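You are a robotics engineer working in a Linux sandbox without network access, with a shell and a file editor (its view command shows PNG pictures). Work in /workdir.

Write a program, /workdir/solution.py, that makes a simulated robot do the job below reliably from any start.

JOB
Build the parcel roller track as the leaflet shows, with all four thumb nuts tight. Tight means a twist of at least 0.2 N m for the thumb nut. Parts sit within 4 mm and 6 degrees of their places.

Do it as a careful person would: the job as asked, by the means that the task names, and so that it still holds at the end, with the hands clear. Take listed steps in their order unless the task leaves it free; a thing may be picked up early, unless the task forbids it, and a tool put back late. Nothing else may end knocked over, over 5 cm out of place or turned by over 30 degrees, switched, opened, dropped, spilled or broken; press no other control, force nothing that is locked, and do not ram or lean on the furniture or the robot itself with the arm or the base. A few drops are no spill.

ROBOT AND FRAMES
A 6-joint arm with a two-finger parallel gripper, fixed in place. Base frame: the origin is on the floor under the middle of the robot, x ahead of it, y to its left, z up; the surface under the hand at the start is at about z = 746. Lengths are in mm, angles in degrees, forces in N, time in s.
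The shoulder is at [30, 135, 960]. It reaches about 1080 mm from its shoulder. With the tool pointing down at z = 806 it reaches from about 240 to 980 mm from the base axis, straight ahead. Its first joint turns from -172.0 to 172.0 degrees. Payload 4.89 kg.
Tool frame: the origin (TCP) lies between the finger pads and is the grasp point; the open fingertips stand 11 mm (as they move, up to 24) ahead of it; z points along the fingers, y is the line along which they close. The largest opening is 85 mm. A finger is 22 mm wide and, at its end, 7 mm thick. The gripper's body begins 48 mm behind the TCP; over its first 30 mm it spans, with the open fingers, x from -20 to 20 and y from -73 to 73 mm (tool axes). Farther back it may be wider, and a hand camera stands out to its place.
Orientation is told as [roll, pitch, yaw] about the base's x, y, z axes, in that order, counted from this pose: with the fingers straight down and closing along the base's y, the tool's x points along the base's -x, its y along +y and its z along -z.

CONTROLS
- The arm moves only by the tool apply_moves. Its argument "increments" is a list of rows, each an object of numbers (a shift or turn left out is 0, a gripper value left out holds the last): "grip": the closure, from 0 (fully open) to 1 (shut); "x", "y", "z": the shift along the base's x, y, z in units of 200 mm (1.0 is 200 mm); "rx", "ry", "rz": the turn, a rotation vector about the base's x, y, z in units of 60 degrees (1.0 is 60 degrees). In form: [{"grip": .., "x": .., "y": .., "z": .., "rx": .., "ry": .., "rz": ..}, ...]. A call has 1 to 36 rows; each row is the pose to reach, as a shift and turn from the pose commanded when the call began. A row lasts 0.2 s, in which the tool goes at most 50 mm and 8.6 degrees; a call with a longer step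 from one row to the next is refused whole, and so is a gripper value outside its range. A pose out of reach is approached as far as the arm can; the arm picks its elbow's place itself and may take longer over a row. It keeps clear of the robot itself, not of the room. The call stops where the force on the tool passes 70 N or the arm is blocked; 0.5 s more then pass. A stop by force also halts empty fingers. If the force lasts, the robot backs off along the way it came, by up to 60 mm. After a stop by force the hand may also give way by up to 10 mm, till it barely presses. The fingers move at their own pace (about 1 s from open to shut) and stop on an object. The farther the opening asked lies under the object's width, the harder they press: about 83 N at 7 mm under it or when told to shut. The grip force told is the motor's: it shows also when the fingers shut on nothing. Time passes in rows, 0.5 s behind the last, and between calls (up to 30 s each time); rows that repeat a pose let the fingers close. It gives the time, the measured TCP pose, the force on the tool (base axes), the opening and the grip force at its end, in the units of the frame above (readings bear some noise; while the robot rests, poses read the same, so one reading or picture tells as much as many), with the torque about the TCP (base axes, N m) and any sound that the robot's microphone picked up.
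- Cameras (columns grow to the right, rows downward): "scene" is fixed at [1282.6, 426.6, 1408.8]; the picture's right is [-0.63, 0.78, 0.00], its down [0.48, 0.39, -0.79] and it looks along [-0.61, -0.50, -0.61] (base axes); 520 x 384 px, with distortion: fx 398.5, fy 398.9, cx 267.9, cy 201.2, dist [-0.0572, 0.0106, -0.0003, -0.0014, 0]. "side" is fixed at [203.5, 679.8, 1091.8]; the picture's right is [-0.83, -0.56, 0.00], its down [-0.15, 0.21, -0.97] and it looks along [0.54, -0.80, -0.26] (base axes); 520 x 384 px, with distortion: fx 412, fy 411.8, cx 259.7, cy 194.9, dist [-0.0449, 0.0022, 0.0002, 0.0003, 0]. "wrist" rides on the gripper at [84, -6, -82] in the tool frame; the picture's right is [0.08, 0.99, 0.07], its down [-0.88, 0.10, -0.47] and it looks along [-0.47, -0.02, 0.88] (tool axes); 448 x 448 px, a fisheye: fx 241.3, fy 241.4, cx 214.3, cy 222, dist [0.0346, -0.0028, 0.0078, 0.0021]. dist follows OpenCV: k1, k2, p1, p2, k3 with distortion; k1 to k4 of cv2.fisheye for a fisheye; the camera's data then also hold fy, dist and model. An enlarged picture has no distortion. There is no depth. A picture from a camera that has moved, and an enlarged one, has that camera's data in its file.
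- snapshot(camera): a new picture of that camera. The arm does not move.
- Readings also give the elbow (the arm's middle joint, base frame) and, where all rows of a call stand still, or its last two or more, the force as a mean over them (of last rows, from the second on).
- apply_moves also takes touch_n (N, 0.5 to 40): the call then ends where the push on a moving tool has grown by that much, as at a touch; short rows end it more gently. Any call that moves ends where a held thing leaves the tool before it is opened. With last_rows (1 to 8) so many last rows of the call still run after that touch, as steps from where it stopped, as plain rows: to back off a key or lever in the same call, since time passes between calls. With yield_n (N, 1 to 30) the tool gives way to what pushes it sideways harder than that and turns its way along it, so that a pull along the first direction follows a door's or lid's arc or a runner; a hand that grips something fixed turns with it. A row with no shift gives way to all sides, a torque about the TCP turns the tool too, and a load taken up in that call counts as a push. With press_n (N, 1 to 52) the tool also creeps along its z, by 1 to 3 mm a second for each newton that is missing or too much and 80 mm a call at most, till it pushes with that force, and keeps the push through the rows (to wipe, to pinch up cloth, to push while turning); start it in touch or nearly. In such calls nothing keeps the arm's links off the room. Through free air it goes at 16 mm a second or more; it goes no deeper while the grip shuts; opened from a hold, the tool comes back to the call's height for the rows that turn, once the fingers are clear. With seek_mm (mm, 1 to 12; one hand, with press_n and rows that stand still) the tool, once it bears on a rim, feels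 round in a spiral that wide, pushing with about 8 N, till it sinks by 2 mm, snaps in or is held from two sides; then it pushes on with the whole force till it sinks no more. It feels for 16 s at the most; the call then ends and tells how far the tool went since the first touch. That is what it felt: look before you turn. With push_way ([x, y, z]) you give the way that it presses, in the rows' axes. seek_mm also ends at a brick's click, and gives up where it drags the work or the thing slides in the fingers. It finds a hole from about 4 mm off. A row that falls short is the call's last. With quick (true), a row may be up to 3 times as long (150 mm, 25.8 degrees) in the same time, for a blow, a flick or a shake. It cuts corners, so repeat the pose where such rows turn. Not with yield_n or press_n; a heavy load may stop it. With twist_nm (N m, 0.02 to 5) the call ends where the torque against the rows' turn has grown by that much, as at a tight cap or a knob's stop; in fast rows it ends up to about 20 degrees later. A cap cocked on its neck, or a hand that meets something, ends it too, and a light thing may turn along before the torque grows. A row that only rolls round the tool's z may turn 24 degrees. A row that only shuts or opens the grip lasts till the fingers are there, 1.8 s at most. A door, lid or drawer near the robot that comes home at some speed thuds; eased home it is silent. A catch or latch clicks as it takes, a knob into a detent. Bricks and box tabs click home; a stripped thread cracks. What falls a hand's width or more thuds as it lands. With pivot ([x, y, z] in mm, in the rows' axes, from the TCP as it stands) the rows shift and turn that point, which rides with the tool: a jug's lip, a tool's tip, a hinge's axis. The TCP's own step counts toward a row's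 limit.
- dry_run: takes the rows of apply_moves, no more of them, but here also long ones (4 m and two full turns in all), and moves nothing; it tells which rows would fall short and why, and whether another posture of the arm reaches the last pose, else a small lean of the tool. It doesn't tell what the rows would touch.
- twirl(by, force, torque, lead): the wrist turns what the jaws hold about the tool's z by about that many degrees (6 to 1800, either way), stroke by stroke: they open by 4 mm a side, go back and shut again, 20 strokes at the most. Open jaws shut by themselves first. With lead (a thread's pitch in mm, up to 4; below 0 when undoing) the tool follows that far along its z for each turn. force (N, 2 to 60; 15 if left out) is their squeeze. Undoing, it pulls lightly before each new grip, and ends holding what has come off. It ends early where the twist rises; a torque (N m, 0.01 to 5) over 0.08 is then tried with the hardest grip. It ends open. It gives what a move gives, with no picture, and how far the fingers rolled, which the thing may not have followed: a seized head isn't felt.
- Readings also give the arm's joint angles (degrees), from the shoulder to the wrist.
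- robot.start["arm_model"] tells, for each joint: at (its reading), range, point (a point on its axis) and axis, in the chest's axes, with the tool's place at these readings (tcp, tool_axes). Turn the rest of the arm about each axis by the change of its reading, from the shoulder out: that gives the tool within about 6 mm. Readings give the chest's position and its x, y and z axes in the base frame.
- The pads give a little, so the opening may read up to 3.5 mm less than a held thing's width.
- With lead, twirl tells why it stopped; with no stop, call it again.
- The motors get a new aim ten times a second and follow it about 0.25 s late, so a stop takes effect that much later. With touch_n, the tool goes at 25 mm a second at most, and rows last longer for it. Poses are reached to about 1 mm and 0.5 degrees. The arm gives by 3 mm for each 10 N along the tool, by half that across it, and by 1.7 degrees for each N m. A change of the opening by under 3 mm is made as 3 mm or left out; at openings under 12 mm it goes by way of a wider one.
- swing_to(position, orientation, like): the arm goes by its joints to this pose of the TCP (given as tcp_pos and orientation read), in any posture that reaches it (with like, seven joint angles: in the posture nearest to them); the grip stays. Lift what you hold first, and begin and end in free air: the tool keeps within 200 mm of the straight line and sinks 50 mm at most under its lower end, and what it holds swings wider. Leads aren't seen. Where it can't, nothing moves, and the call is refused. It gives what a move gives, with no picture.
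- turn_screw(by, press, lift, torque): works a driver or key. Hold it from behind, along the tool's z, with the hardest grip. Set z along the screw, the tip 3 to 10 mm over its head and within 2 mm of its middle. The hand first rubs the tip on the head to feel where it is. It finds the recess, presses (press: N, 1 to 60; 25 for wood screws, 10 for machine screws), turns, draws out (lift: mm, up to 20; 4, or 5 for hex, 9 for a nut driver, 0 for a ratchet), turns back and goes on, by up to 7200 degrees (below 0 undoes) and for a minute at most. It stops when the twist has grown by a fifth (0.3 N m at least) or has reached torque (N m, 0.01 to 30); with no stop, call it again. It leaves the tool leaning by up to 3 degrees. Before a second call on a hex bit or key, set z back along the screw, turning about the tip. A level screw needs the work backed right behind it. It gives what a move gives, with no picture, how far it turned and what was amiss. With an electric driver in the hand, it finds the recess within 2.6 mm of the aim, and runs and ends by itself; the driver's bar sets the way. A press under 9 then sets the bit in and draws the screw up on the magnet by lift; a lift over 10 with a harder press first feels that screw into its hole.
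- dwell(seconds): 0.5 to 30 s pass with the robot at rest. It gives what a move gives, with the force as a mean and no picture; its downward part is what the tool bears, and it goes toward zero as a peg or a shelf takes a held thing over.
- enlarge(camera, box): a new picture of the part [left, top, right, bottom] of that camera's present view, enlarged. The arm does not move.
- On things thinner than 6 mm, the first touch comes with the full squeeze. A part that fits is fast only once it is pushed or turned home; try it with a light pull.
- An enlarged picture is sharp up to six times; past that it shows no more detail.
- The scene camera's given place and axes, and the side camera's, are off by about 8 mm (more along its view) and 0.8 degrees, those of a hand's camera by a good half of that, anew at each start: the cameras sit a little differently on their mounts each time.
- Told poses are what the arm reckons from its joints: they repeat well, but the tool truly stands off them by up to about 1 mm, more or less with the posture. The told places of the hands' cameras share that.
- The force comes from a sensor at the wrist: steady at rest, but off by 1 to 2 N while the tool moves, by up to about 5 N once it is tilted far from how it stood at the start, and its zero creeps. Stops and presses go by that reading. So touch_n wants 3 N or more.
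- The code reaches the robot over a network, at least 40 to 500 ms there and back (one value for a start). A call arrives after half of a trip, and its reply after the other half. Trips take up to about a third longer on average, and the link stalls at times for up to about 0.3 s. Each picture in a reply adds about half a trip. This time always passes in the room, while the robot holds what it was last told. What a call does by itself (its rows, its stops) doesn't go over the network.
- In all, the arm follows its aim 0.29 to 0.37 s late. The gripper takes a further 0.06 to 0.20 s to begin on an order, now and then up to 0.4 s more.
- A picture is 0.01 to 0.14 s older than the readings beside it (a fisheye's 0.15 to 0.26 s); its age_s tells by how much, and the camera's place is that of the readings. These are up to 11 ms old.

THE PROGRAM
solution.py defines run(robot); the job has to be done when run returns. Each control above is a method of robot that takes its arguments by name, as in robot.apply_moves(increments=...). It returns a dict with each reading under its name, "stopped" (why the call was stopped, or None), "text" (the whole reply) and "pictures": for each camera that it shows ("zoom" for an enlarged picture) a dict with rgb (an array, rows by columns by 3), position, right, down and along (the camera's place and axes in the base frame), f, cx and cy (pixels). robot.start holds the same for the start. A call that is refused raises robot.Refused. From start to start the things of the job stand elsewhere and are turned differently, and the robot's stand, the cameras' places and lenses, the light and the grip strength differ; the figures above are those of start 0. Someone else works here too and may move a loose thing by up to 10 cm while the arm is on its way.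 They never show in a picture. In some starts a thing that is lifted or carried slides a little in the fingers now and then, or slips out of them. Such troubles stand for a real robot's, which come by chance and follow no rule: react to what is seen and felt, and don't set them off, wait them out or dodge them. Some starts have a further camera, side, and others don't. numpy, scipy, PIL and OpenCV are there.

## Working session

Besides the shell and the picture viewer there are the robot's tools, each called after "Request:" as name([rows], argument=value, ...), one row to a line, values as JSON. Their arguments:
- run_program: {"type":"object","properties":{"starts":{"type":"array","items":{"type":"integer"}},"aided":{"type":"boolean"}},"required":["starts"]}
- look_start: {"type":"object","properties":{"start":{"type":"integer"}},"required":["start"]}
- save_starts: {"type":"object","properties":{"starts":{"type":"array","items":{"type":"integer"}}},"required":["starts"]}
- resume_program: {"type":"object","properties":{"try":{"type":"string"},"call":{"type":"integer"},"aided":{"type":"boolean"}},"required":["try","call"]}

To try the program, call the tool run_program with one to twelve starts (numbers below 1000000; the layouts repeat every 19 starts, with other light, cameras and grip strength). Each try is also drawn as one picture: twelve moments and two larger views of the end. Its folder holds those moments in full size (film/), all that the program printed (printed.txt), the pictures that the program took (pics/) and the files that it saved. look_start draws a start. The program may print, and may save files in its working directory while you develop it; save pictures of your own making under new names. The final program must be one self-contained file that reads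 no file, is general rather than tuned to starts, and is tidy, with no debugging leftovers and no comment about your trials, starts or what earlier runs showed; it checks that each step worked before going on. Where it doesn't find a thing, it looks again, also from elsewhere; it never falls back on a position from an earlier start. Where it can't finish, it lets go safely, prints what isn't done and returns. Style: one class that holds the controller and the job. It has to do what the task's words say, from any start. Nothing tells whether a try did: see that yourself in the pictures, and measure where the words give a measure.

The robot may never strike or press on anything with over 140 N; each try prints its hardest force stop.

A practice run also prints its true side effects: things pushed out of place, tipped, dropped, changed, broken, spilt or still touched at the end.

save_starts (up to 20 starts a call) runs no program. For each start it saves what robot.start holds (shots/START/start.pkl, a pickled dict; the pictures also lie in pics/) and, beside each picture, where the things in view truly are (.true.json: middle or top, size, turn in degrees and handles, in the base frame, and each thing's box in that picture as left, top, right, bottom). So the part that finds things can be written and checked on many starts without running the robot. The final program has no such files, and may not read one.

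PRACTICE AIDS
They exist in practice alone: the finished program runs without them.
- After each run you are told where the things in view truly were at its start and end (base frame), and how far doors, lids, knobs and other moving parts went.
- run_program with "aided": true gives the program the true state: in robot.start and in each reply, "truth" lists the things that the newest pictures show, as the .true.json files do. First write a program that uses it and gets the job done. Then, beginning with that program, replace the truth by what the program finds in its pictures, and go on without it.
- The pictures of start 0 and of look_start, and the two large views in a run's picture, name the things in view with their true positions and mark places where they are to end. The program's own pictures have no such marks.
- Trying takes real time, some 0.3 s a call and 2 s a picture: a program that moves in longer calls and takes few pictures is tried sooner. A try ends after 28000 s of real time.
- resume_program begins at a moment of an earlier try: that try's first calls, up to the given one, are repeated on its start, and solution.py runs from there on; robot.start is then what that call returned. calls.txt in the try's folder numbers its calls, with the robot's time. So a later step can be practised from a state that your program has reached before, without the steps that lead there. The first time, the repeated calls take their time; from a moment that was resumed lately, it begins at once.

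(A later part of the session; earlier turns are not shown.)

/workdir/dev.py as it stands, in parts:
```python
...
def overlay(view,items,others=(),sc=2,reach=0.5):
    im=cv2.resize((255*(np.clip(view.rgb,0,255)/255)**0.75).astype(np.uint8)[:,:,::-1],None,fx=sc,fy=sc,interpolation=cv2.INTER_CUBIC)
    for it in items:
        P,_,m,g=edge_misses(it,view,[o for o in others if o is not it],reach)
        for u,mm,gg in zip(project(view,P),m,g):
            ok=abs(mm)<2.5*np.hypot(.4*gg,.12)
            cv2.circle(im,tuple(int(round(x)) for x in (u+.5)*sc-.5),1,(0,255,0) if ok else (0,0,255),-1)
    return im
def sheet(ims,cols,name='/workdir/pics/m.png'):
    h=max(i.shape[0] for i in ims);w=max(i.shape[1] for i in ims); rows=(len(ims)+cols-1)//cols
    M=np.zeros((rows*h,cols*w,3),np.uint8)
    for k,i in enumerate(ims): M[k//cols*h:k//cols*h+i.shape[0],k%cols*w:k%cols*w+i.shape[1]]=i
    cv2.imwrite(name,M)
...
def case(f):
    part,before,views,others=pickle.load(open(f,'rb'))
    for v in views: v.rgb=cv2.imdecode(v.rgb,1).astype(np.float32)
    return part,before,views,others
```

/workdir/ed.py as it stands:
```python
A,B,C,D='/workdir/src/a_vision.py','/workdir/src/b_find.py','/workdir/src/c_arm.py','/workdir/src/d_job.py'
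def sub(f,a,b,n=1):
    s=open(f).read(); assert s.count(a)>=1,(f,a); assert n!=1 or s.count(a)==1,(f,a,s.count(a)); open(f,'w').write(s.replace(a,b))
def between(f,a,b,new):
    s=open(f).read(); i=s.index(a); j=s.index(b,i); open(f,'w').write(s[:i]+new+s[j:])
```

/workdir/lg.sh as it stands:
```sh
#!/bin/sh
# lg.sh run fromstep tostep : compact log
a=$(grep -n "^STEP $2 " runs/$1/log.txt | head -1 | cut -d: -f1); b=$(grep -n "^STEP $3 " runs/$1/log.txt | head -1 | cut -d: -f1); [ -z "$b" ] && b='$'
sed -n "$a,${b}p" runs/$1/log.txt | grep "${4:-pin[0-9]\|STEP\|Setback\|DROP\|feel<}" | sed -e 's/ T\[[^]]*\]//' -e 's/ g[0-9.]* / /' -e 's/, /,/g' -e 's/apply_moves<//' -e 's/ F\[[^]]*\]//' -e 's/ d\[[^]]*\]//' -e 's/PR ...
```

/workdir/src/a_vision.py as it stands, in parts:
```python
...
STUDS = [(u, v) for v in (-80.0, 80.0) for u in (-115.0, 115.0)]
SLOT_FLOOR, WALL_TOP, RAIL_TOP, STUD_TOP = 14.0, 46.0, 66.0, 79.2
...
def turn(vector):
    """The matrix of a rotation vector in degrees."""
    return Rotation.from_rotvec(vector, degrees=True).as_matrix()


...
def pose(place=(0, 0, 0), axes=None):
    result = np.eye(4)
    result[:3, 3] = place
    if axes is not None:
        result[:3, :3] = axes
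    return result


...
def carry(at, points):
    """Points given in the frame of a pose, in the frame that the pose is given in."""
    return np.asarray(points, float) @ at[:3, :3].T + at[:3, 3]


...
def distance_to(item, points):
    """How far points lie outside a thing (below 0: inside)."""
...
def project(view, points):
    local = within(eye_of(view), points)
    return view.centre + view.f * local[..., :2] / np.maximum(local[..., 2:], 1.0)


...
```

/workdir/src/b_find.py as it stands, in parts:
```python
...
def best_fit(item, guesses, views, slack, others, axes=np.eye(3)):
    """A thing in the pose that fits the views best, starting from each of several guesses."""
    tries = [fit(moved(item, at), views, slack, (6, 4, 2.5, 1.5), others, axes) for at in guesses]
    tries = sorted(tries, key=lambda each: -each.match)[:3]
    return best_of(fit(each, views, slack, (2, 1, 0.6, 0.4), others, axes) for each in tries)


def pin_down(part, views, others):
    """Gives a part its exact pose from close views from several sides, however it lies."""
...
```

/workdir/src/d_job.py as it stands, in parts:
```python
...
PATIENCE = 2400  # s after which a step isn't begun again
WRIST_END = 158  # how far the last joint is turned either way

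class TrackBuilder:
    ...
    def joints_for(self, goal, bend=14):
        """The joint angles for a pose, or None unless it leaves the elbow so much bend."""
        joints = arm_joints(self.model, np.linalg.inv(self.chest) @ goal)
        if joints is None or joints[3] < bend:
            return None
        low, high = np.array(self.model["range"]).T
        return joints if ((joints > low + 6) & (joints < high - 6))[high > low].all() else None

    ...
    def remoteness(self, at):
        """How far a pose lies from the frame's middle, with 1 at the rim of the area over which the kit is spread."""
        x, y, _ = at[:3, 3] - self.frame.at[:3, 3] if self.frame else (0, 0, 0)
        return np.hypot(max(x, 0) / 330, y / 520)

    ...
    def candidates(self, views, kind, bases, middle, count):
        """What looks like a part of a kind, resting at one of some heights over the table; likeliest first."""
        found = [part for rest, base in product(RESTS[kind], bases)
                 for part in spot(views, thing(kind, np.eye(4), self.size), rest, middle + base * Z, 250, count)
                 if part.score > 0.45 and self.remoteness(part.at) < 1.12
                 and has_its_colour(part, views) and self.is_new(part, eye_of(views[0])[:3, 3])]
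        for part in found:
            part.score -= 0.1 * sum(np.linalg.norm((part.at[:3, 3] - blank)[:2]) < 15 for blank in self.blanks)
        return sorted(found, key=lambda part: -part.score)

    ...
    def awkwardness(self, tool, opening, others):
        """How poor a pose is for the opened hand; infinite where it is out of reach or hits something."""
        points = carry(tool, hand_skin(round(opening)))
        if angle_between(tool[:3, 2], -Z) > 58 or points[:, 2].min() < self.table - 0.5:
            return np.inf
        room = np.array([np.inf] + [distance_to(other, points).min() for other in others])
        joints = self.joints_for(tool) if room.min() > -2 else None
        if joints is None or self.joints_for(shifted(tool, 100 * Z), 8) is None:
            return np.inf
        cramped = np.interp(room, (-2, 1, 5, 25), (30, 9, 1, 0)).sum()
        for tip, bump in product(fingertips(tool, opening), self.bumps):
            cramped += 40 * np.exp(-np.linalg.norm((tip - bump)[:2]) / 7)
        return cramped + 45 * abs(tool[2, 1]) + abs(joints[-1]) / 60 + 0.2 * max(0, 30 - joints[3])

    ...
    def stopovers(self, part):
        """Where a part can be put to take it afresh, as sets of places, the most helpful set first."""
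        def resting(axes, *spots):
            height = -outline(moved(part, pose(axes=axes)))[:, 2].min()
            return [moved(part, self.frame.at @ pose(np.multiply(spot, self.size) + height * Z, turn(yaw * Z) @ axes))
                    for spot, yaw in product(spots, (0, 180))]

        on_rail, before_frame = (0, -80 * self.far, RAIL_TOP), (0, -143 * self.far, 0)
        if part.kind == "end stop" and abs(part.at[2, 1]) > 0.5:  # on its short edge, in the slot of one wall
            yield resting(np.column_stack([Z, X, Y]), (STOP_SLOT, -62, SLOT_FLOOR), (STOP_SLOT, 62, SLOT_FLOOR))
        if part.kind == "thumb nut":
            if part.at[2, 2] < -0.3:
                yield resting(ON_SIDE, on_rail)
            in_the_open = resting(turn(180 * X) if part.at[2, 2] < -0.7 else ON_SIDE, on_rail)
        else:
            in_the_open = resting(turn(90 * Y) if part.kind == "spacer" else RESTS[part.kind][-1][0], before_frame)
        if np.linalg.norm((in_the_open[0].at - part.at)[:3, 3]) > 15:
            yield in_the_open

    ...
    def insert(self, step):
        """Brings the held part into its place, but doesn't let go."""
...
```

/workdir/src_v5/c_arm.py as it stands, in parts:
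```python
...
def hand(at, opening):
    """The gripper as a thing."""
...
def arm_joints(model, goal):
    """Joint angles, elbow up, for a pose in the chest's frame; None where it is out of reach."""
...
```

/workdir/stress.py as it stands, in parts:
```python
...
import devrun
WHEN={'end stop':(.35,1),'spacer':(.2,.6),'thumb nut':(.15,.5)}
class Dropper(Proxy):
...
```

Request:
run_program(starts=[17,8,4,12])

```text
start 17: the program ran to its end; ended at 2475 s after 1484 calls; force stops 0; side effects: none; picture: runs/027_start17/film.png
truly, at the start (base frame, mm): track frame middle [672.0, 24.0, 795.0], turned -93.0 degrees; steel roller middle [705.0, 320.0, 778.0], turned 6.0 degrees; steel roller middle [509.0, 299.0, 778.0], turned 6.0 degrees; steel roller middle [587.0, 308.0, 778.0], turned 6.0 degrees; steel roller middle [627.0, 312.0, 778.0], turned 6.0 degrees; steel roller middle [467.0, 312.0, 778.0], turned -176.0 degrees; steel roller middle [548.0, 304.0, 778.0], turned 6.0 degrees; brake roller middle [666.0, 316.0, 778.0], turned -174.0 degrees; steel roller middle [745.0, 324.0, 778.0], turned 6.0 degrees; spacer middle [541.0, -386.0, 788.0], turned -112.0 degrees; spacer middle [593.0, -361.0, 788.0], turned 51.0 degrees; spacer middle [495.0, -364.0, 780.0], turned 157.0 degrees; spacer middle [678.0, -406.0, 788.0], turned 88.0 degrees; guide rail middle [726.0, -239.0, 779.0], turned 172.0 degrees; guide rail middle [719.0, -296.0, 779.0], turned 175.0 degrees; end stop middle [776.0, -418.0, 798.0], turned 80.0 degrees
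truly, at the end (base frame, mm): track frame middle [675.0, 26.0, 795.0], turned -92.0 degrees; steel roller middle [672.0, -96.0, 790.0], turned -92.0 degrees; steel roller middle [680.0, 142.0, 790.0], turned -92.0 degrees; steel roller middle [677.0, 63.0, 790.0], turned -92.0 degrees; steel roller middle [675.0, 23.0, 790.0], turned 88.0 degrees; steel roller middle [681.0, 181.0, 790.0], turned -92.0 degrees; steel roller middle [678.0, 102.0, 790.0], turned 88.0 degrees; brake roller middle [673.0, -56.0, 790.0], turned 88.0 degrees; steel roller middle [675.0, -16.0, 790.0], turned -92.0 degrees; spacer middle [747.0, -85.0, 788.0], turned -69.0 degrees; spacer middle [597.0, -80.0, 788.0], turned -63.0 degrees; spacer middle [755.0, 132.0, 788.0], turned -160.0 degrees; spacer middle [604.0, 137.0, 788.0], turned 131.0 degrees; guide rail middle [751.0, 23.0, 815.0], turned 88.0 degrees; guide rail middle [600.0, 29.0, 815.0], turned 88.0 degrees; end stop middle [671.0, -185.0, 772.0], turned 88.0 degrees
failed 8

start 8: the program ran to its end; ended at 2289 s after 965 calls; force stops 0; side effects: none; picture: runs/027_start8/film.png
truly, at the start (base frame, mm): track frame middle [589.0, -151.0, 799.0], turned -106.0 degrees; steel roller middle [492.0, 189.0, 781.0], turned -14.0 degrees; steel roller middle [576.0, 167.0, 781.0], turned -15.0 degrees; steel roller middle [617.0, 157.0, 781.0], turned -14.0 degrees; steel roller middle [743.0, 124.0, 781.0], turned -14.0 degrees; steel roller middle [697.0, 124.0, 781.0], turned -13.0 degrees; steel roller middle [534.0, 178.0, 781.0], turned 166.0 degrees; brake roller middle [659.0, 146.0, 781.0], turned -14.0 degrees; steel roller middle [785.0, 114.0, 781.0], turned -14.0 degrees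; spacer middle [332.0, -509.0, 792.0], turned -74.0 degrees; spacer middle [381.0, -522.0, 792.0], turned -162.0 degrees; spacer middle [402.0, -499.0, 792.0], turned 79.0 degrees; spacer middle [436.0, -563.0, 792.0], turned 55.0 degrees; guide rail middle [522.0, -387.0, 782.0], turned 164.0 degrees; guide rail middle [505.0, -464.0, 782.0], turned 158.0 degrees; end stop middle [522.0, -624.0, 803.0], turned 68.0 degrees
truly, at the end (base frame, mm): track frame middle [589.0, -151.0, 799.0], turned -105.0 degrees; steel roller middle [635.0, 13.0, 794.0], turned 75.0 degrees; steel roller middle [611.0, -71.0, 794.0], turned -105.0 degrees; steel roller middle [599.0, -112.0, 794.0], turned -105.0 degrees; steel roller middle [576.0, -195.0, 794.0], turned -105.0 degrees; steel roller middle [553.0, -279.0, 794.0], turned -106.0 degrees; steel roller middle [623.0, -29.0, 794.0], turned 75.0 degrees; brake roller middle [564.0, -237.0, 794.0], turned -105.0 degrees; steel roller middle [588.0, -153.0, 794.0], turned -106.0 degrees; spacer middle [478.0, -243.0, 792.0], turned 6.0 degrees; spacer middle [637.0, -287.0, 792.0], turned -73.0 degrees; spacer middle [541.0, -15.0, 792.0], turned -163.0 degrees; spacer middle [700.0, -59.0, 792.0], turned 99.0 degrees; guide rail middle [510.0, -129.0, 821.0], turned 75.0 degrees; guide rail middle [669.0, -173.0, 821.0], turned 75.0 degrees; end stop middle [543.0, -317.0, 809.0], turned 74.0 degrees
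failed 18

start 4: the program ran to its end; ended at 1831 s after 796 calls; force stops 0; side effects: pressed on wide window sash1 with the arm or base; picture: runs/027_start4/film.png
truly, at the start (base frame, mm): track frame middle [739.0, 129.0, 780.0], turned -94.0 degrees; steel roller middle [471.0, 384.0, 763.0], turned 23.0 degrees; steel roller middle [509.0, 400.0, 763.0], turned 22.0 degrees; steel roller middle [546.0, 415.0, 763.0], turned 22.0 degrees; steel roller middle [621.0, 445.0, 763.0], turned 22.0 degrees; steel roller middle [658.0, 460.0, 763.0], turned 22.0 degrees; steel roller middle [695.0, 475.0, 763.0], turned 22.0 degrees; brake roller middle [583.0, 430.0, 763.0], turned 22.0 degrees; steel roller middle [733.0, 490.0, 763.0], turned 22.0 degrees; spacer middle [625.0, -324.0, 765.0], turned 40.0 degrees; spacer middle [653.0, -279.0, 773.0], turned 95.0 degrees; spacer middle [686.0, -310.0, 773.0], turned 127.0 degrees; spacer middle [756.0, -300.0, 773.0], turned 53.0 degrees; guide rail middle [740.0, -125.0, 764.0], turned 176.0 degrees; guide rail middle [761.0, -183.0, 764.0], turned 179.0 degrees; end stop middle [845.0, -302.0, 783.0], turned 89.0 degrees
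truly, at the end (base frame, mm): track frame middle [739.0, 129.0, 780.0], turned -94.0 degrees; steel roller middle [739.0, 126.0, 775.0], turned -93.0 degrees; steel roller middle [736.0, 86.0, 775.0], turned 86.0 degrees; steel roller middle [731.0, 5.0, 775.0], turned -94.0 degrees; steel roller middle [741.0, 167.0, 775.0], turned -94.0 degrees; steel roller middle [744.0, 207.0, 775.0], turned -94.0 degrees; steel roller middle [747.0, 247.0, 775.0], turned -93.0 degrees; brake roller middle [734.0, 46.0, 775.0], turned -93.0 degrees; steel roller middle [749.0, 287.0, 775.0], turned -94.0 degrees; spacer middle [670.0, 244.0, 773.0], turned 81.0 degrees; spacer middle [663.0, -357.0, 750.0], turned 13.0 degrees; spacer middle [809.0, 14.0, 773.0], turned 168.0 degrees; spacer middle [822.0, 234.0, 773.0], turned 77.0 degrees; guide rail middle [739.0, -125.0, 764.0], turned 176.0 degrees; guide rail middle [761.0, -183.0, 764.0], turned 179.0 degrees; end stop middle [729.0, -32.0, 789.0], turned -94.0 degrees
failed 12

start 12: the program ran to its end; ended at 2695 s after 1272 calls; force stops 0; side effects: none; picture: runs/027_start12/film.png
truly, at the start (base frame, mm): track frame middle [636.0, -25.0, 781.0], turned -54.0 degrees; steel roller middle [426.0, 285.0, 765.0], turned 10.0 degrees; steel roller middle [464.0, 291.0, 765.0], turned 10.0 degrees; steel roller middle [540.0, 304.0, 765.0], turned 10.0 degrees; steel roller middle [579.0, 311.0, 765.0], turned 10.0 degrees; steel roller middle [502.0, 298.0, 765.0], turned -170.0 degrees; steel roller middle [655.0, 324.0, 765.0], turned 10.0 degrees; brake roller middle [614.0, 333.0, 765.0], turned -170.0 degrees; steel roller middle [693.0, 330.0, 765.0], turned 10.0 degrees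; spacer middle [490.0, -449.0, 774.0], turned -34.0 degrees; spacer middle [529.0, -466.0, 774.0], turned -25.0 degrees; spacer middle [577.0, -445.0, 774.0], turned 59.0 degrees; spacer middle [591.0, -472.0, 774.0], turned 163.0 degrees; guide rail middle [608.0, -298.0, 766.0], turned -180.0 degrees; guide rail middle [606.0, -352.0, 766.0], turned -176.0 degrees; end stop middle [695.0, -469.0, 784.0], turned -92.0 degrees
truly, at the end (base frame, mm): track frame middle [636.0, -22.0, 781.0], turned -55.0 degrees; steel roller middle [550.0, 104.0, 776.0], turned -55.0 degrees; steel roller middle [572.0, 72.0, 776.0], turned 125.0 degrees; steel roller middle [616.0, 8.0, 776.0], turned -55.0 degrees; steel roller middle [705.0, -120.0, 776.0], turned -55.0 degrees; steel roller middle [594.0, 40.0, 776.0], turned 125.0 degrees; steel roller middle [660.0, -56.0, 776.0], turned -55.0 degrees; brake roller middle [682.0, -88.0, 776.0], turned 125.0 degrees; steel roller middle [638.0, -23.0, 776.0], turned -55.0 degrees; spacer middle [637.0, 108.0, 774.0], turned 47.0 degrees; spacer middle [758.0, -67.0, 774.0], turned 69.0 degrees; spacer middle [636.0, -152.0, 774.0], turned 173.0 degrees; spacer middle [515.0, 24.0, 774.0], turned -104.0 degrees; guide rail middle [576.0, -64.0, 801.0], turned 125.0 degrees; guide rail middle [697.0, 21.0, 801.0], turned 124.0 degrees; end stop middle [529.0, -101.0, 747.0], turned -144.0 degrees
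failed 8
failed 18
```

```bash
cd /workdir; ./lg.sh 027_start4 12 13 "STEP\|Setback\|DROP\|pin.* m0.[6-9]\|SCAN\|feel<\|stopped" | sed -e 's/SCAN.*spacer /SCAN /' -e 's/ spacer//' | uniq -c | cut -c6-140 | head -50
```

```text
 1 STEP 12 carry_out ('spacer',(115,-80,32),0)
 1    pin132 m0.78 sc0.92 at[654.0,-280.0,771.4]
 1 #363 t792 feel<reach_for 8r 5N p[653.4,-279.9,804.2] o[0.1,-0.1,-27.6] w22.4 
 1 DROP 12 row 2 of 9
 1 the has slipped out of the fingers.
 1 SCAN True
 1    pin138 m0.85 sc0.74 at[663.6,-358.5,749.7]
 1    pin140 m0.95 sc0.74 at[663.2,-358.6,749.5]
 1 #390 t849 go<travel 13r  p[669.8,-373.3,866.8] o[-1.4,47.4,-77.9] w22.7 the arm was blocked (forearm on something outside); the co
 1 the arm was the arm was blocked (forearm on something outside); the commanded pose is now the measured one.
 1    pin146 m0.95 sc0.74 at[663.0,-358.6,749.4]
 1 #403 t879 go<travel 13r  p[670.5,-372.9,867.6] o[-1.6,47.2,-77.9] w22.4 the arm was blocked (forearm on something outside); the co
 1 the arm was the arm was blocked (forearm on something outside); the commanded pose is now the measured one.
 1    pin152 m0.84 sc0.74 at[663.3,-359.0,748.9]
 1 #416 t910 go<travel 13r  p[669.9,-373.5,868.1] o[-1.6,47.4,-77.9] w22.1 the arm was blocked (forearm on something outside); the co
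 1 the arm was the arm was blocked (forearm on something outside); the commanded pose is now the measured one.
 1    pin158 m0.96 sc0.74 at[663.0,-358.5,749.7]
 1 #429 t940 go<travel 13r  p[670.1,-372.9,867.1] o[-1.2,47.6,-77.9] w22.1 the arm was blocked; the commanded pose is now the measure
 1 the arm was the arm was blocked; the commanded pose is now the measured one.
 1    pin164 m0.85 sc0.74 at[663.5,-358.1,750.4]
 1 #442 t971 go<travel 13r  p[670.0,-372.8,874.3] o[-1.0,50.2,-77.5] w22.7 the arm was blocked (forearm on something outside); the co
 1 the arm was the arm was blocked (forearm on something outside); the commanded pose is now the measured one.
 1    pin170 m0.84 sc0.74 at[663.4,-359.0,749.1]
 1 #455 t1002 go<travel 13r  p[670.5,-373.0,866.5] o[-1.5,47.4,-77.7] w22.4 the arm was blocked; the commanded pose is now the measur
 1 the arm was the arm was blocked; the commanded pose is now the measured one.
 1    pin176 m0.89 sc0.74 at[663.1,-358.7,749.3]
 1 the fingers can't get at the.
 2 SCAN False
 1    pin188 m0.81 sc0.71 at[663.3,-358.6,749.9]
 1    pin190 m0.90 sc0.71 at[663.2,-358.8,749.6]
 1 #506 t1114 go<travel 13r  p[670.1,-373.1,867.6] o[-1.5,47.5,-77.8] w22.4 the arm was blocked (forearm on something outside); the c
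 1 the arm was the arm was blocked (forearm on something outside); the commanded pose is now the measured one.
 1    pin196 m0.87 sc0.71 at[663.0,-358.5,749.8]
 1 #519 t1144 go<travel 13r  p[670.3,-373.6,868.2] o[-1.5,47.3,-77.8] w22.4 the arm was blocked (forearm on something outside); the c
 1 the arm was the arm was blocked (forearm on something outside); the commanded pose is now the measured one.
 1    pin202 m0.96 sc0.71 at[663.1,-358.7,749.4]
 1 #532 t1175 go<travel 13r  p[670.1,-372.8,867.0] o[-1.4,47.6,-77.9] w22.4 the arm was blocked; the commanded pose is now the measur
 1 the arm was the arm was blocked; the commanded pose is now the measured one.
 1    pin208 m0.94 sc0.71 at[663.2,-358.6,749.4]
 1 #545 t1205 go<travel 13r  p[669.3,-373.0,866.9] o[-1.5,47.6,-78.1] w22.4 the arm was blocked; the commanded pose is now the measur
 1 the arm was the arm was blocked; the commanded pose is now the measured one.
 1    pin214 m0.96 sc0.71 at[663.0,-358.6,749.8]
 1 #558 t1236 go<travel 13r  p[669.6,-373.4,867.8] o[-1.6,47.3,-77.9] w22.4 the arm was blocked (forearm on something outside); the c
 1 the arm was the arm was blocked (forearm on something outside); the commanded pose is now the measured one.
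 1    pin220 m0.95 sc0.71 at[663.2,-358.6,749.4]
 1 #571 t1266 go<travel 13r  p[669.9,-372.3,867.2] o[-1.3,47.6,-77.7] w22.4 the arm was blocked; the commanded pose is now the measur
 1 the arm was the arm was blocked; the commanded pose is now the measured one.
 1    pin226 m0.96 sc0.71 at[663.1,-358.4,749.7]
 1 the fingers can't get at the.
 5 SCAN False
```

View /workdir/runs/027_start4/film.png

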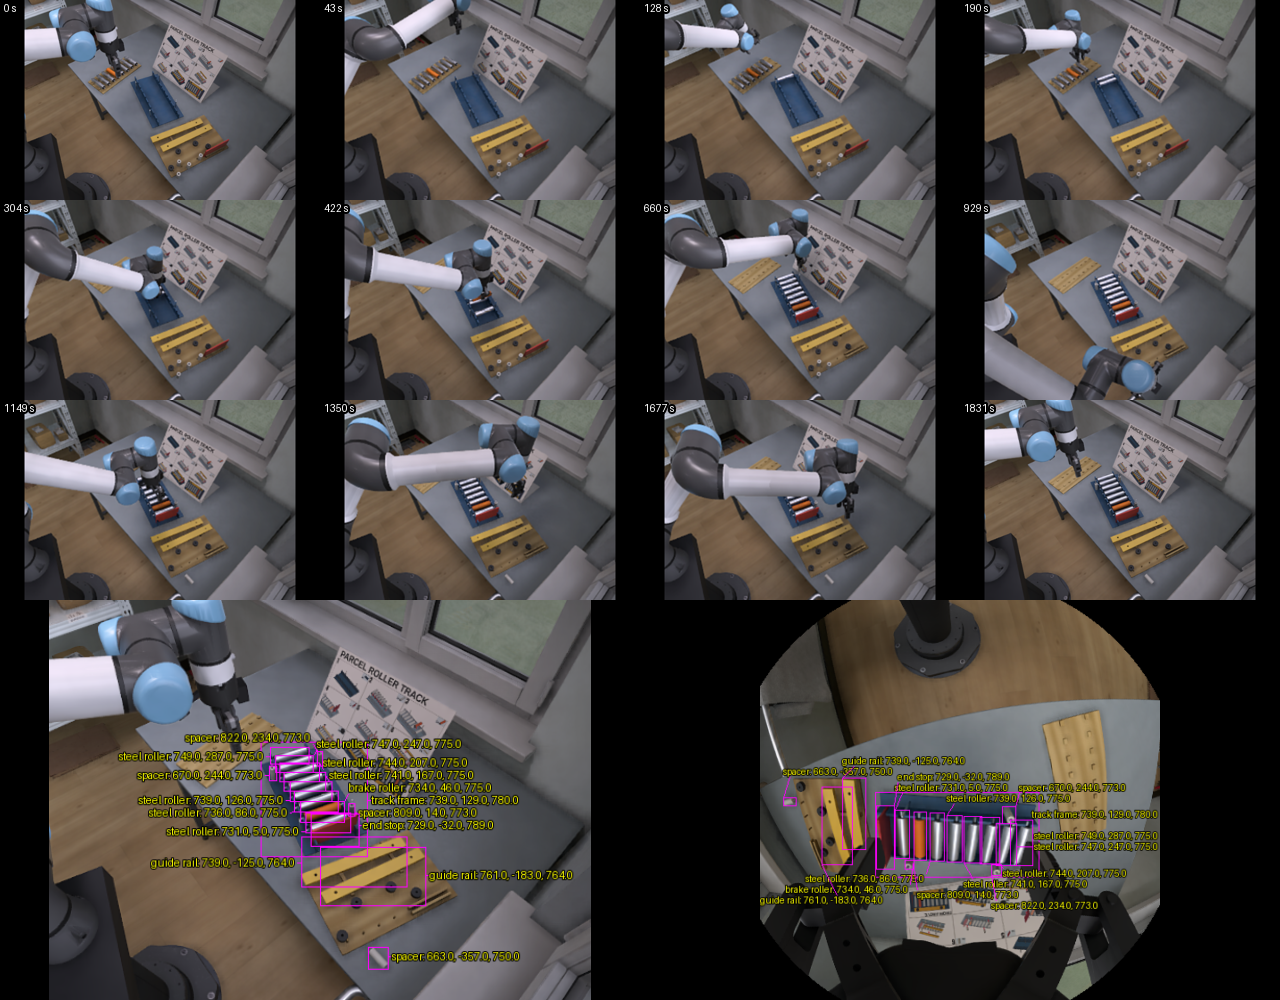

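```bash
cd /workdir && python3 - <<'E'
import sys; sys.path.insert(0,'/workdir')
from ed import *
s=open(D).read()
if 'OUTSKIRTS' not in s:
    sub(D,'''        """The joint angles for a pose, or None unless it leaves the elbow so much bend."""
        joints = arm_joints(self.model, np.linalg.inv(self.chest) @ goal)
        if joints is None or joints[3] < bend:
''','''        """The joint angles for a pose, or None unless it leaves the elbow so much bend and the wrist over the work."""
        joints = arm_joints(self.model, np.linalg.inv(self.chest) @ goal)
        if joints is None or joints[3] < bend or self.remoteness(goal @ BEHIND_WRIST) > OUTSKIRTS:
''')
    sub(D,"self.remoteness(part.at) < 1.12","self.remoteness(part.at) < OUTSKIRTS")
    sub(D,"WRIST_END = 158","OUTSKIRTS = 1.12  # the greatest remoteness from the frame at which the arm counts as clear of the walls\nBEHIND_WRIST = pose(-450 * Z)\nWRIST_END = 158")
    sub(D,'''        return cramped + 45 * abs(tool[2, 1]) + abs(joints[-1]) / 60''','''        outward = max(0, self.remoteness(tool @ BEHIND_WRIST) - self.remoteness(tool))
        return cramped + 6 * outward + 45 * abs(tool[2, 1]) + abs(joints[-1]) / 60''')
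E
for s in 4 17 12; do echo == $s; ./lg.sh 027_start$s 8 9 "STEP\|Setback\|DROP\|pin.* m0.[5-9]\|SCAN\|feel<\|stopped\|sight_held" | grep -v "fit:sight_held" | sed -e 's/SCAN.*end stop /SCAN /' -e 's/ end stop//' -e 's/ sc0...//' | uniq -c | cut -c6-120 | head -36; done
```

```text
== 4
 1 STEP 8 carry_out ('end stop',(168.0,0,49),90)
 1 SCAN False
 1    pin85 m0.63 at[846.0,-303.1,781.6]
 1 #208 t462 feel<reach_for 8r 5N p[846.3,-303.1,815.7] o[-0.2,-0.2,-0.9] w13.4 
 1 DROP 8 row 8 of 9
 1 the has slipped out of the fingers.
 1 SCAN True
 1    pin91 m0.74 at[749.9,-68.8,772.3] a[8.6,-21.7,3.5]
 1    pin93 m0.83 at[749.7,-68.9,772.0] a[-0.2,0.1,-0.1]
 1 #236 t517 feel<reach_for 11r 5N p[784.1,-73.8,797.5] o[10.4,13.7,1.4] w73.3 
 1    of:sight_held95 m0.84 at[789.0,-37.0,908.9] a[-0.1,0.1,0.3]
 1    best/45:sight_held96 m0.98 at[788.9,-37.4,909.1] a[-0.0,0.4,0.5]
 1 #244 t535 feel<insert 7r 4N p[789.6,-23.4,889.1] o[-1.2,-55.8,-92.3] w67.2 
 1 #245 t538 feel<insert 7r 5N p[789.6,-24.1,864.0] o[-1.2,-55.9,-92.3] w67.2 TOUCH
 1 the has to be taken afresh.
 1    pin102 m0.75 at[789.9,-36.2,820.1] a[0.3,-0.0,0.4]
 1 #261 t574 feel<reach_for 23r 5N p[755.2,-34.4,829.3] o[0.2,-55.1,-3.5] w13.4 
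 1 DROP 8 row 9 of 12
 1 the has slipped out of the fingers.
 1    pin106 m0.74 at[746.2,-32.7,785.9] a[-0.8,-3.0,-1.4]
 1    pin108 m0.84 at[746.1,-33.1,785.5] a[0.1,-0.0,0.1]
 1 #280 t611 feel<reach_for 9r 5N p[744.3,-32.3,820.6] o[-0.5,-2.6,-4.7] w14.1 
 1    of:sight_held110 m0.96 at[729.8,-33.4,877.3] a[-0.1,-0.6,-0.2]
 1 #288 t624 feel<insert 7r 4N p[729.8,-32.2,848.9] o[-0.2,0.6,-3.6] w5.8 
 1 #289 t627 feel<insert 7r 5N p[730.0,-32.5,822.9] o[-0.2,0.5,-3.6] w5.8 
 1 STEP 9 carry_out ('spacer',(-115,80,32),0)
== 17
 1 STEP 8 carry_out ('end stop',(168.0,0,49),90)
 1 SCAN False
 1    pin83 m0.74 at[775.2,-418.2,797.1]
 1 #201 t431 feel<reach_for 8r 5N p[775.5,-417.8,831.8] o[-0.1,0.0,-10.3] w13.7 
 1 DROP 8 row 8 of 9
 1 the has slipped out of the fingers.
 1 SCAN True
 1    pin89 m0.78 at[668.7,-189.5,773.2] a[-24.6,3.1,0.3]
 1    pin91 m0.77 at[668.8,-190.3,772.7] a[3.0,-0.2,0.0]
 1 the fingers can't get at the.
 4 SCAN False
 1    pin97 m0.81 at[668.8,-189.6,773.3] a[-24.7,3.1,0.3]
 1    pin99 m0.74 at[668.5,-189.5,773.0] a[0.2,-0.6,-0.1]
 1 the fingers can't get at the.
 9 SCAN False
 1 SCAN True
 1    pin105 m0.71 at[668.8,-189.5,773.1] a[-24.8,3.3,0.5]
 1    pin107 m0.75 at[668.5,-189.5,773.4]
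 1 the fingers can't get at the.
 9 SCAN False
 1 SCAN True
 1    pin115 m0.78 at[668.8,-189.5,773.0] a[-24.6,3.1,0.4]
 1    pin117 m0.76 at[668.9,-190.3,772.5] a[3.2,-0.4,-0.0]
 1 the fingers can't get at the.
 9 SCAN False
 1 SCAN True
 1    pin125 m0.73 at[668.9,-190.4,772.1] a[-21.0,2.9,3.0]
 1    pin127 m0.81 at[668.7,-190.4,772.4] a[-0.4,0.2,0.0]
 1 the fingers can't get at the.
 9 SCAN False
 1 SCAN True
 1    pin133 m0.80 at[669.0,-189.3,773.6] a[-25.2,2.8,0.4]
 1    pin135 m0.76 at[668.3,-189.5,773.0]
 1 the fingers can't get at the.
 9 SCAN False
 1 SCAN True
== 12
 1 STEP 8 carry_out ('end stop',(168.0,0,49),90)
 1 SCAN False
 1    pin84 m0.75 at[695.0,-469.7,782.9]
 1 #203 t404 feel<reach_for 8r 5N p[694.8,-469.9,817.3] o[-0.2,0.3,-2.3] w13.3 
 1 DROP 8 row 4 of 10
 1 the has slipped out of the fingers.
 1 SCAN True
 1    pin90 m0.97 at[726.1,-377.9,758.6] a[0.4,7.0,-2.4]
 1    pin92 m0.88 at[726.2,-377.5,759.0]
 1 the fingers can't get at the.
 1 SCAN False
 1    pin98 m0.84 at[725.9,-377.5,758.9] a[-0.8,6.9,0.6]
 1    pin100 m0.92 at[725.8,-378.2,758.4] a[1.8,-0.5,-0.0]
 1 the fingers can't get at the.
 1 SCAN False
 1    pin106 m0.86 at[725.9,-377.5,758.9] a[-0.5,6.9,0.6]
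 1    pin108 m0.88 at[725.6,-377.4,758.9] a[-0.6,-0.3,0.2]
 1 #271 t506 feel<reach_for 15r 5N p[758.6,-371.8,775.7] o[0.2,6.6,9.2] w71.2 TOUCH
 1 #273 t509 feel<reach_for 3r 5N p[758.9,-370.1,775.7] o[0.2,6.6,9.2] w71.2 TOUCH
 1 #275 t512 feel<reach_for 3r 5N p[759.2,-373.3,775.7] o[0.2,6.6,9.2] w71.2 TOUCH
 1 the fingers met something beside the.
 1    pin114 m0.87 at[725.9,-377.4,759.0] a[-0.1,-0.1,0.1]
 1 #290 t539 feel<reach_for 15r 5N p[758.5,-371.7,775.8] o[0.1,6.7,9.4] w71.2 TOUCH
 1 #292 t542 feel<reach_for 3r 5N p[758.8,-370.1,775.9] o[0.1,6.7,9.4] w71.2 TOUCH
 1 #294 t545 feel<reach_for 3r 5N p[759.4,-372.9,776.0] o[0.0,6.7,9.4] w71.2 TOUCH
 1 the fingers met something beside the.
 1    pin120 m0.90 at[726.0,-377.5,759.0] a[0.7,0.2,-0.2]
 1 #309 t573 feel<reach_for 15r 5N p[763.8,-371.6,771.0] o[0.7,26.9,9.4] w71.2 
 1 #313 t586 feel<set_down 24r 4N p[550.6,-132.0,765.3] o[-0.1,20.2,-54.4] w64.8 TOUCH
 1 the has to be taken afresh.
 1    pin126 m0.84 at[529.1,-101.6,746.2] a[-0.1,-0.2,0.4]
 1 #329 t622 feel<reach_for 15r 5N p[502.9,-65.5,791.6] o[-0.3,55.0,125.7] w71.2 TOUCH
 1 the fingers met something beside the.
 1    pin132 m0.74 at[529.2,-101.7,746.2]
 1 #344 t654 feel<reach_for 15r 5N p[555.3,-137.5,790.6] o[0.4,54.7,-53.8] w71.2 TOUCH
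 1 the fingers met something beside the.
```

```bash
cd /workdir && python3 - <<'E'
import sys; sys.path.insert(0,'/workdir')
from ed import *
sub(D,'''        room = np.array([np.inf] + [distance_to(other, points).min() for other in others])
''','''        studs = carry(self.frame.at, np.multiply([(*stud, STUD_TOP - 10 * k) for stud in STUDS for k in range(6)], self.size))
        if distance_to(hand(tool, opening), studs).min() < 4:  # they are thin enough to pass between the points
            return np.inf
        room = np.array([np.inf] + [distance_to(other, points).min() for other in others])
''')
sub(D,"(0, -143 * self.far, 0)","(60, -143 * self.far, 0)")
E
for s in 17 8 12; do echo == $s; ./lg.sh 027_start$s 18 19 "STEP\|Setback\|DROP\|pin.* m0.[7-9]\|pin.* m1\|SCAN\|feel<\|stopped" | grep -v "fit:sight_held" | sed -e 's/SCAN.*nut /SCAN /' -e 's/ thumb nut//' -e 's/ sc0...//' | uniq -c | cut -c6-120 | head -42; done
```

```text
== 17
 1 STEP 18 carry_out ('thumb nut',(115,-80,74),0)
 1    pin293 m0.99 at[632.2,-339.7,771.6]
 1 #1262 t2040 feel<reach_for 13r 5N p[632.3,-340.0,791.6] o[0.0,0.1,-67.0] w31.0 
 1 DROP 18 row 2 of 8
 1 the has slipped out of the fingers.
 1 SCAN True
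 1    pin300 m0.99 at[623.3,-284.4,772.8]
 1 #1287 t2085 feel<reach_for 13r 5N p[623.3,-284.2,797.7] o[0.2,-0.1,-45.0] w31.3 TOUCH
 1 #1289 t2088 feel<reach_for 3r 5N p[624.1,-283.7,797.6] o[0.1,-0.1,-45.0] w31.3 TOUCH
 1 #1291 t2091 feel<reach_for 3r 5N p[621.8,-285.3,797.8] o[0.2,-0.1,-45.0] w31.3 TOUCH
 1 the fingers met something beside the.
 1    pin306 m0.97 at[623.3,-284.7,772.3]
 1 #1306 t2123 feel<reach_for 13r 5N p[623.7,-284.9,797.7] o[0.1,-0.1,45.2] w30.2 TOUCH
 1 #1308 t2126 feel<reach_for 3r 5N p[622.9,-283.9,797.9] o[0.1,-0.1,45.2] w30.2 TOUCH
 1 #1310 t2129 feel<reach_for 3r 5N p[624.7,-286.2,797.7] o[0.1,-0.1,45.2] w30.2 TOUCH
 1 the fingers met something beside the.
 1    pin312 m0.98 at[623.2,-284.8,772.7]
 1 #1325 t2165 feel<reach_for 13r 5N p[622.6,-285.0,791.9] o[-0.1,0.0,-0.1] w31.0 
 1 DROP 18 row 1 of 6
 1 the has slipped out of the fingers.
 1 SCAN True
 1    pin319 m0.96 at[604.3,-255.1,772.9]
 1 #1349 t2209 feel<reach_for 13r 5N p[604.6,-255.0,792.3] o[-0.3,0.1,-60.0] w31.0 
 1 DROP 18 row 2 of 7
 1 the has slipped out of the fingers.
 1 SCAN True
 1    pin326 m0.74 at[539.4,15.9,760.6]
 1 #1373 t2251 feel<reach_for 13r 5N p[538.9,16.2,790.2] o[-0.1,0.0,-12.7] w30.2 
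 1 the isn't between the fingers.
 1    pin332 m0.77 at[540.0,16.7,764.9] a[180.0,0.3,-0.0]
 1 #1390 t2284 feel<reach_for 13r 5N p[527.0,20.0,790.7] o[0.0,-44.9,-17.0] w30.2 
 1 #1391 t2286 grip<fetch 2r  p[527.2,20.0,790.5] o[0.1,-45.0,-17.0] w0.0 the held thing left the tool; the command
 1 the isn't between the fingers.
 1 the isn't where it was seen.
 2 SCAN True
 1    pin350 m0.97 at[573.0,15.1,768.7] a[-1.7,-47.5,0.5]
 1    pin352 m0.90 at[573.2,15.0,768.4] a[-0.0,-0.3,0.0]
 1 #1444 t2414 feel<reach_for 14r 5N p[558.5,15.4,790.5] o[0.1,-48.0,-2.1] w30.2 
 1 DROP 18 row 2 of 9
 1 the has slipped out of the fingers.
 1 SCAN True
 1    pin359 m0.97 at[467.6,-66.0,765.0]
== 8
 1 STEP 18 carry_out ('thumb nut',(115,-80,74),0)
 1    pin164 m0.92 at[441.0,-505.7,775.0]
 1 #474 t974 feel<reach_for 14r 5N p[441.0,-505.5,794.2] o[0.0,0.2,-45.0] w33.2 
 1 DROP 18 row 1 of 8
 1 the has slipped out of the fingers.
 1 SCAN True
 1    pin171 m0.76 at[421.5,-542.4,774.9] a[180.0,2.9,0.0]
 1 #498 t1023 feel<reach_for 14r 5N p[414.6,-532.1,801.9] o[0.2,-44.9,-58.0] w33.2 TOUCH
 1 #500 t1026 feel<reach_for 4r 5N p[416.0,-531.0,802.5] o[0.1,-44.9,-58.0] w33.2 TOUCH
 1 #502 t1030 feel<reach_for 4r 5N p[412.9,-532.5,801.5] o[0.1,-44.9,-57.9] w33.2 TOUCH
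 1 the fingers met something beside the.
 1    pin177 m0.77 at[421.6,-542.8,770.3] a[179.8,8.6,0.0]
 1 #517 t1071 feel<reach_for 14r 5N p[421.8,-542.6,791.9] o[0.1,0.0,3.5] w32.7 
 1 DROP 18 row 2 of 8
 1 the has slipped out of the fingers.
 1 SCAN True
 1    pin184 m0.77 at[429.3,-494.2,769.9]
 1 #541 t1118 feel<reach_for 14r 5N p[428.7,-493.8,791.5] o[0.1,-0.2,-15.0] w33.5 
 1 DROP 18 row 1 of 7
 1 the has slipped out of the fingers.
 1 SCAN True
 1    pin191 m0.79 at[414.4,-502.2,775.7] a[180.0,2.5,0.0]
 1 #565 t1165 feel<reach_for 14r 5N p[403.0,-496.0,793.2] o[0.2,-44.9,-28.6] w33.2 
 1 #569 t1177 feel<set_down 12r 4N p[526.1,-133.5,853.2] o[0.1,45.1,-15.4] w26.7 TOUCH
 1 the has to be taken afresh.
 1    pin197 m0.87 at[507.9,-129.5,840.5] a[-0.1,-0.1,0.3]
 1 #586 t1212 feel<reach_for 8r 5N p[492.9,-124.9,856.5] o[0.0,-45.0,-15.4] w33.5 
 1 DROP 18 row 2 of 16
 1 the has slipped out of the fingers.
 3 SCAN True
 1    pin219 m0.77 at[624.7,-63.6,788.2] a[163.5,-43.0,-19.6]
 1 SCAN True
 4 SCAN False
 1    pin245 m0.79 at[487.1,-206.4,789.1] a[31.7,9.5,1.8]
 5 SCAN False
 9 SCAN True
 1 no is found.
 1 FAILED
 1 STEP  withdraw
== 12
 1 STEP 18 carry_out ('thumb nut',(115,-80,74),0)
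 1    pin276 m0.99 at[534.2,-416.8,758.6]
 1 #807 t1542 feel<reach_for 13r 5N p[534.5,-416.7,778.6] o[-0.1,0.1,-59.9] w30.4 
 1 DROP 18 row 3 of 8
 1 the has slipped out of the fingers.
 1 SCAN True
 1    pin283 m0.97 at[572.3,-315.1,758.6]
 1 #831 t1584 feel<reach_for 13r 5N p[572.3,-314.9,778.3] o[0.0,-0.1,0.0] w30.4 
 1 DROP 18 row 0 of 5
 1 the has slipped out of the fingers.
 1 SCAN True
 1    pin290 m0.98 at[573.4,-315.2,758.5]
 1 #855 t1624 feel<reach_for 13r 5N p[573.4,-315.8,777.7] o[0.1,-0.2,0.0] w29.9 
 1 DROP 18 row 0 of 5
 1 the has slipped out of the fingers.
 1 SCAN True
 1    pin297 m0.77 at[572.7,-274.3,759.0] a[-180.0,3.9,-0.0]
 1 #879 t1670 feel<reach_for 13r 5N p[563.4,-264.6,784.6] o[-0.2,-44.9,-47.1] w30.8 TOUCH
 1 #881 t1673 feel<reach_for 4r 5N p[564.8,-263.3,778.3] o[-0.2,-44.9,-47.1] w30.8 
 1 #885 t1685 feel<set_down 11r 4N p[591.0,-53.8,829.7] o[0.2,45.1,35.0] w24.8 TOUCH
 1 the has to be taken afresh.
 1    pin303 m0.90 at[575.5,-63.7,815.9] a[-0.1,-0.2,-0.6]
 1 #901 t1722 feel<reach_for 12r 5N p[560.8,-74.1,829.3] o[-0.3,-54.8,34.7] w30.4 
 1 DROP 18 row 6 of 20
 1 the has slipped out of the fingers.
 3 SCAN True
 1    pin321 m0.74 at[636.4,93.8,793.3] a[7.5,-15.8,1.0]
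 1 SCAN True
 2 SCAN False
 1    pin341 m0.70 at[376.5,-508.0,761.1] a[-12.8,1.5,7.8]
 3 SCAN False
 1    pin355 m0.76 at[723.6,-80.2,768.7] a[-6.9,-2.6,0.3]
 1    pin357 m0.79 at[670.9,-116.2,771.0] a[-7.4,-5.5,0.6]
 4 SCAN False
 9 SCAN True
 1 no is found.
 1 FAILED
 1 STEP  withdraw
```

```bash
cd /workdir && cat > t46.py <<'E'
import sys; sys.path.insert(0,'/workdir')
from dev import *
ims=[]
for f in ('027_start8/cases/171','027_start8/cases/177','027_start8/cases/184','027_start8/cases/191','027_start12/cases/297','027_start17/cases/326','027_start17/cases/332','026_start13/cases/696','026_start13/cases/698','026_start1/cases/356'):
    p,b,vs,o=case(f'runs/{f}.pkl'); was=(p.match,p.at[2,2],p.at[2,3]); p.at=b; pin_down(p,vs,o)
    q=best_fit(p,[p.at@pose(5*Z,turn(180*X))],vs,(5,5,5,2,2,5),o)
    print(f,np.round(was,2),'now',np.round((p.match,p.at[2,2],p.at[2,3]),2),'other',round(q.match,2))
    for v in vs[:2]:
        im=overlay(v,[p],o,sc=1.2); u=(project(v,p.at[:3,3])*1.2).astype(int); im=np.pad(im,((150,150),(150,150),(0,0))); ims.append(im[u[1]:u[1]+300,u[0]:u[0]+300])
sheet(ims,5,'/tmp/m.png')
E
python3 t46.py
```

```text
027_start8/cases/171 [  0.76  -1.   774.87] now [  0.81  -1.   774.93] other 0.77
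027_start8/cases/177 [  0.77   1.   770.31] now [  0.8    1.   770.34] other 0.79
027_start8/cases/184 [  0.77   1.   769.87] now [  0.8   -1.   775.53] other 0.76
027_start8/cases/191 [  0.79  -1.   775.69] now [  0.82  -1.   775.62] other 0.77
027_start12/cases/297 [  0.77  -1.   758.99] now [  0.76  -1.   759.01] other 0.74
027_start17/cases/326 [  0.74   1.   760.61] now [  0.77  -1.   765.35] other 0.75
027_start17/cases/332 [  0.77  -1.   764.87] now [  0.8    1.   760.07] other 0.78
026_start13/cases/696 [  0.84   1.   762.75] now [  0.84   1.   762.81] other 0.8
026_start13/cases/698 [  0.8   -1.   768.04] now [  0.82  -1.   767.99] other 0.77
026_start1/cases/356 [  0.81   1.   761.11] now [  0.81   1.   760.94] other 0.81
```

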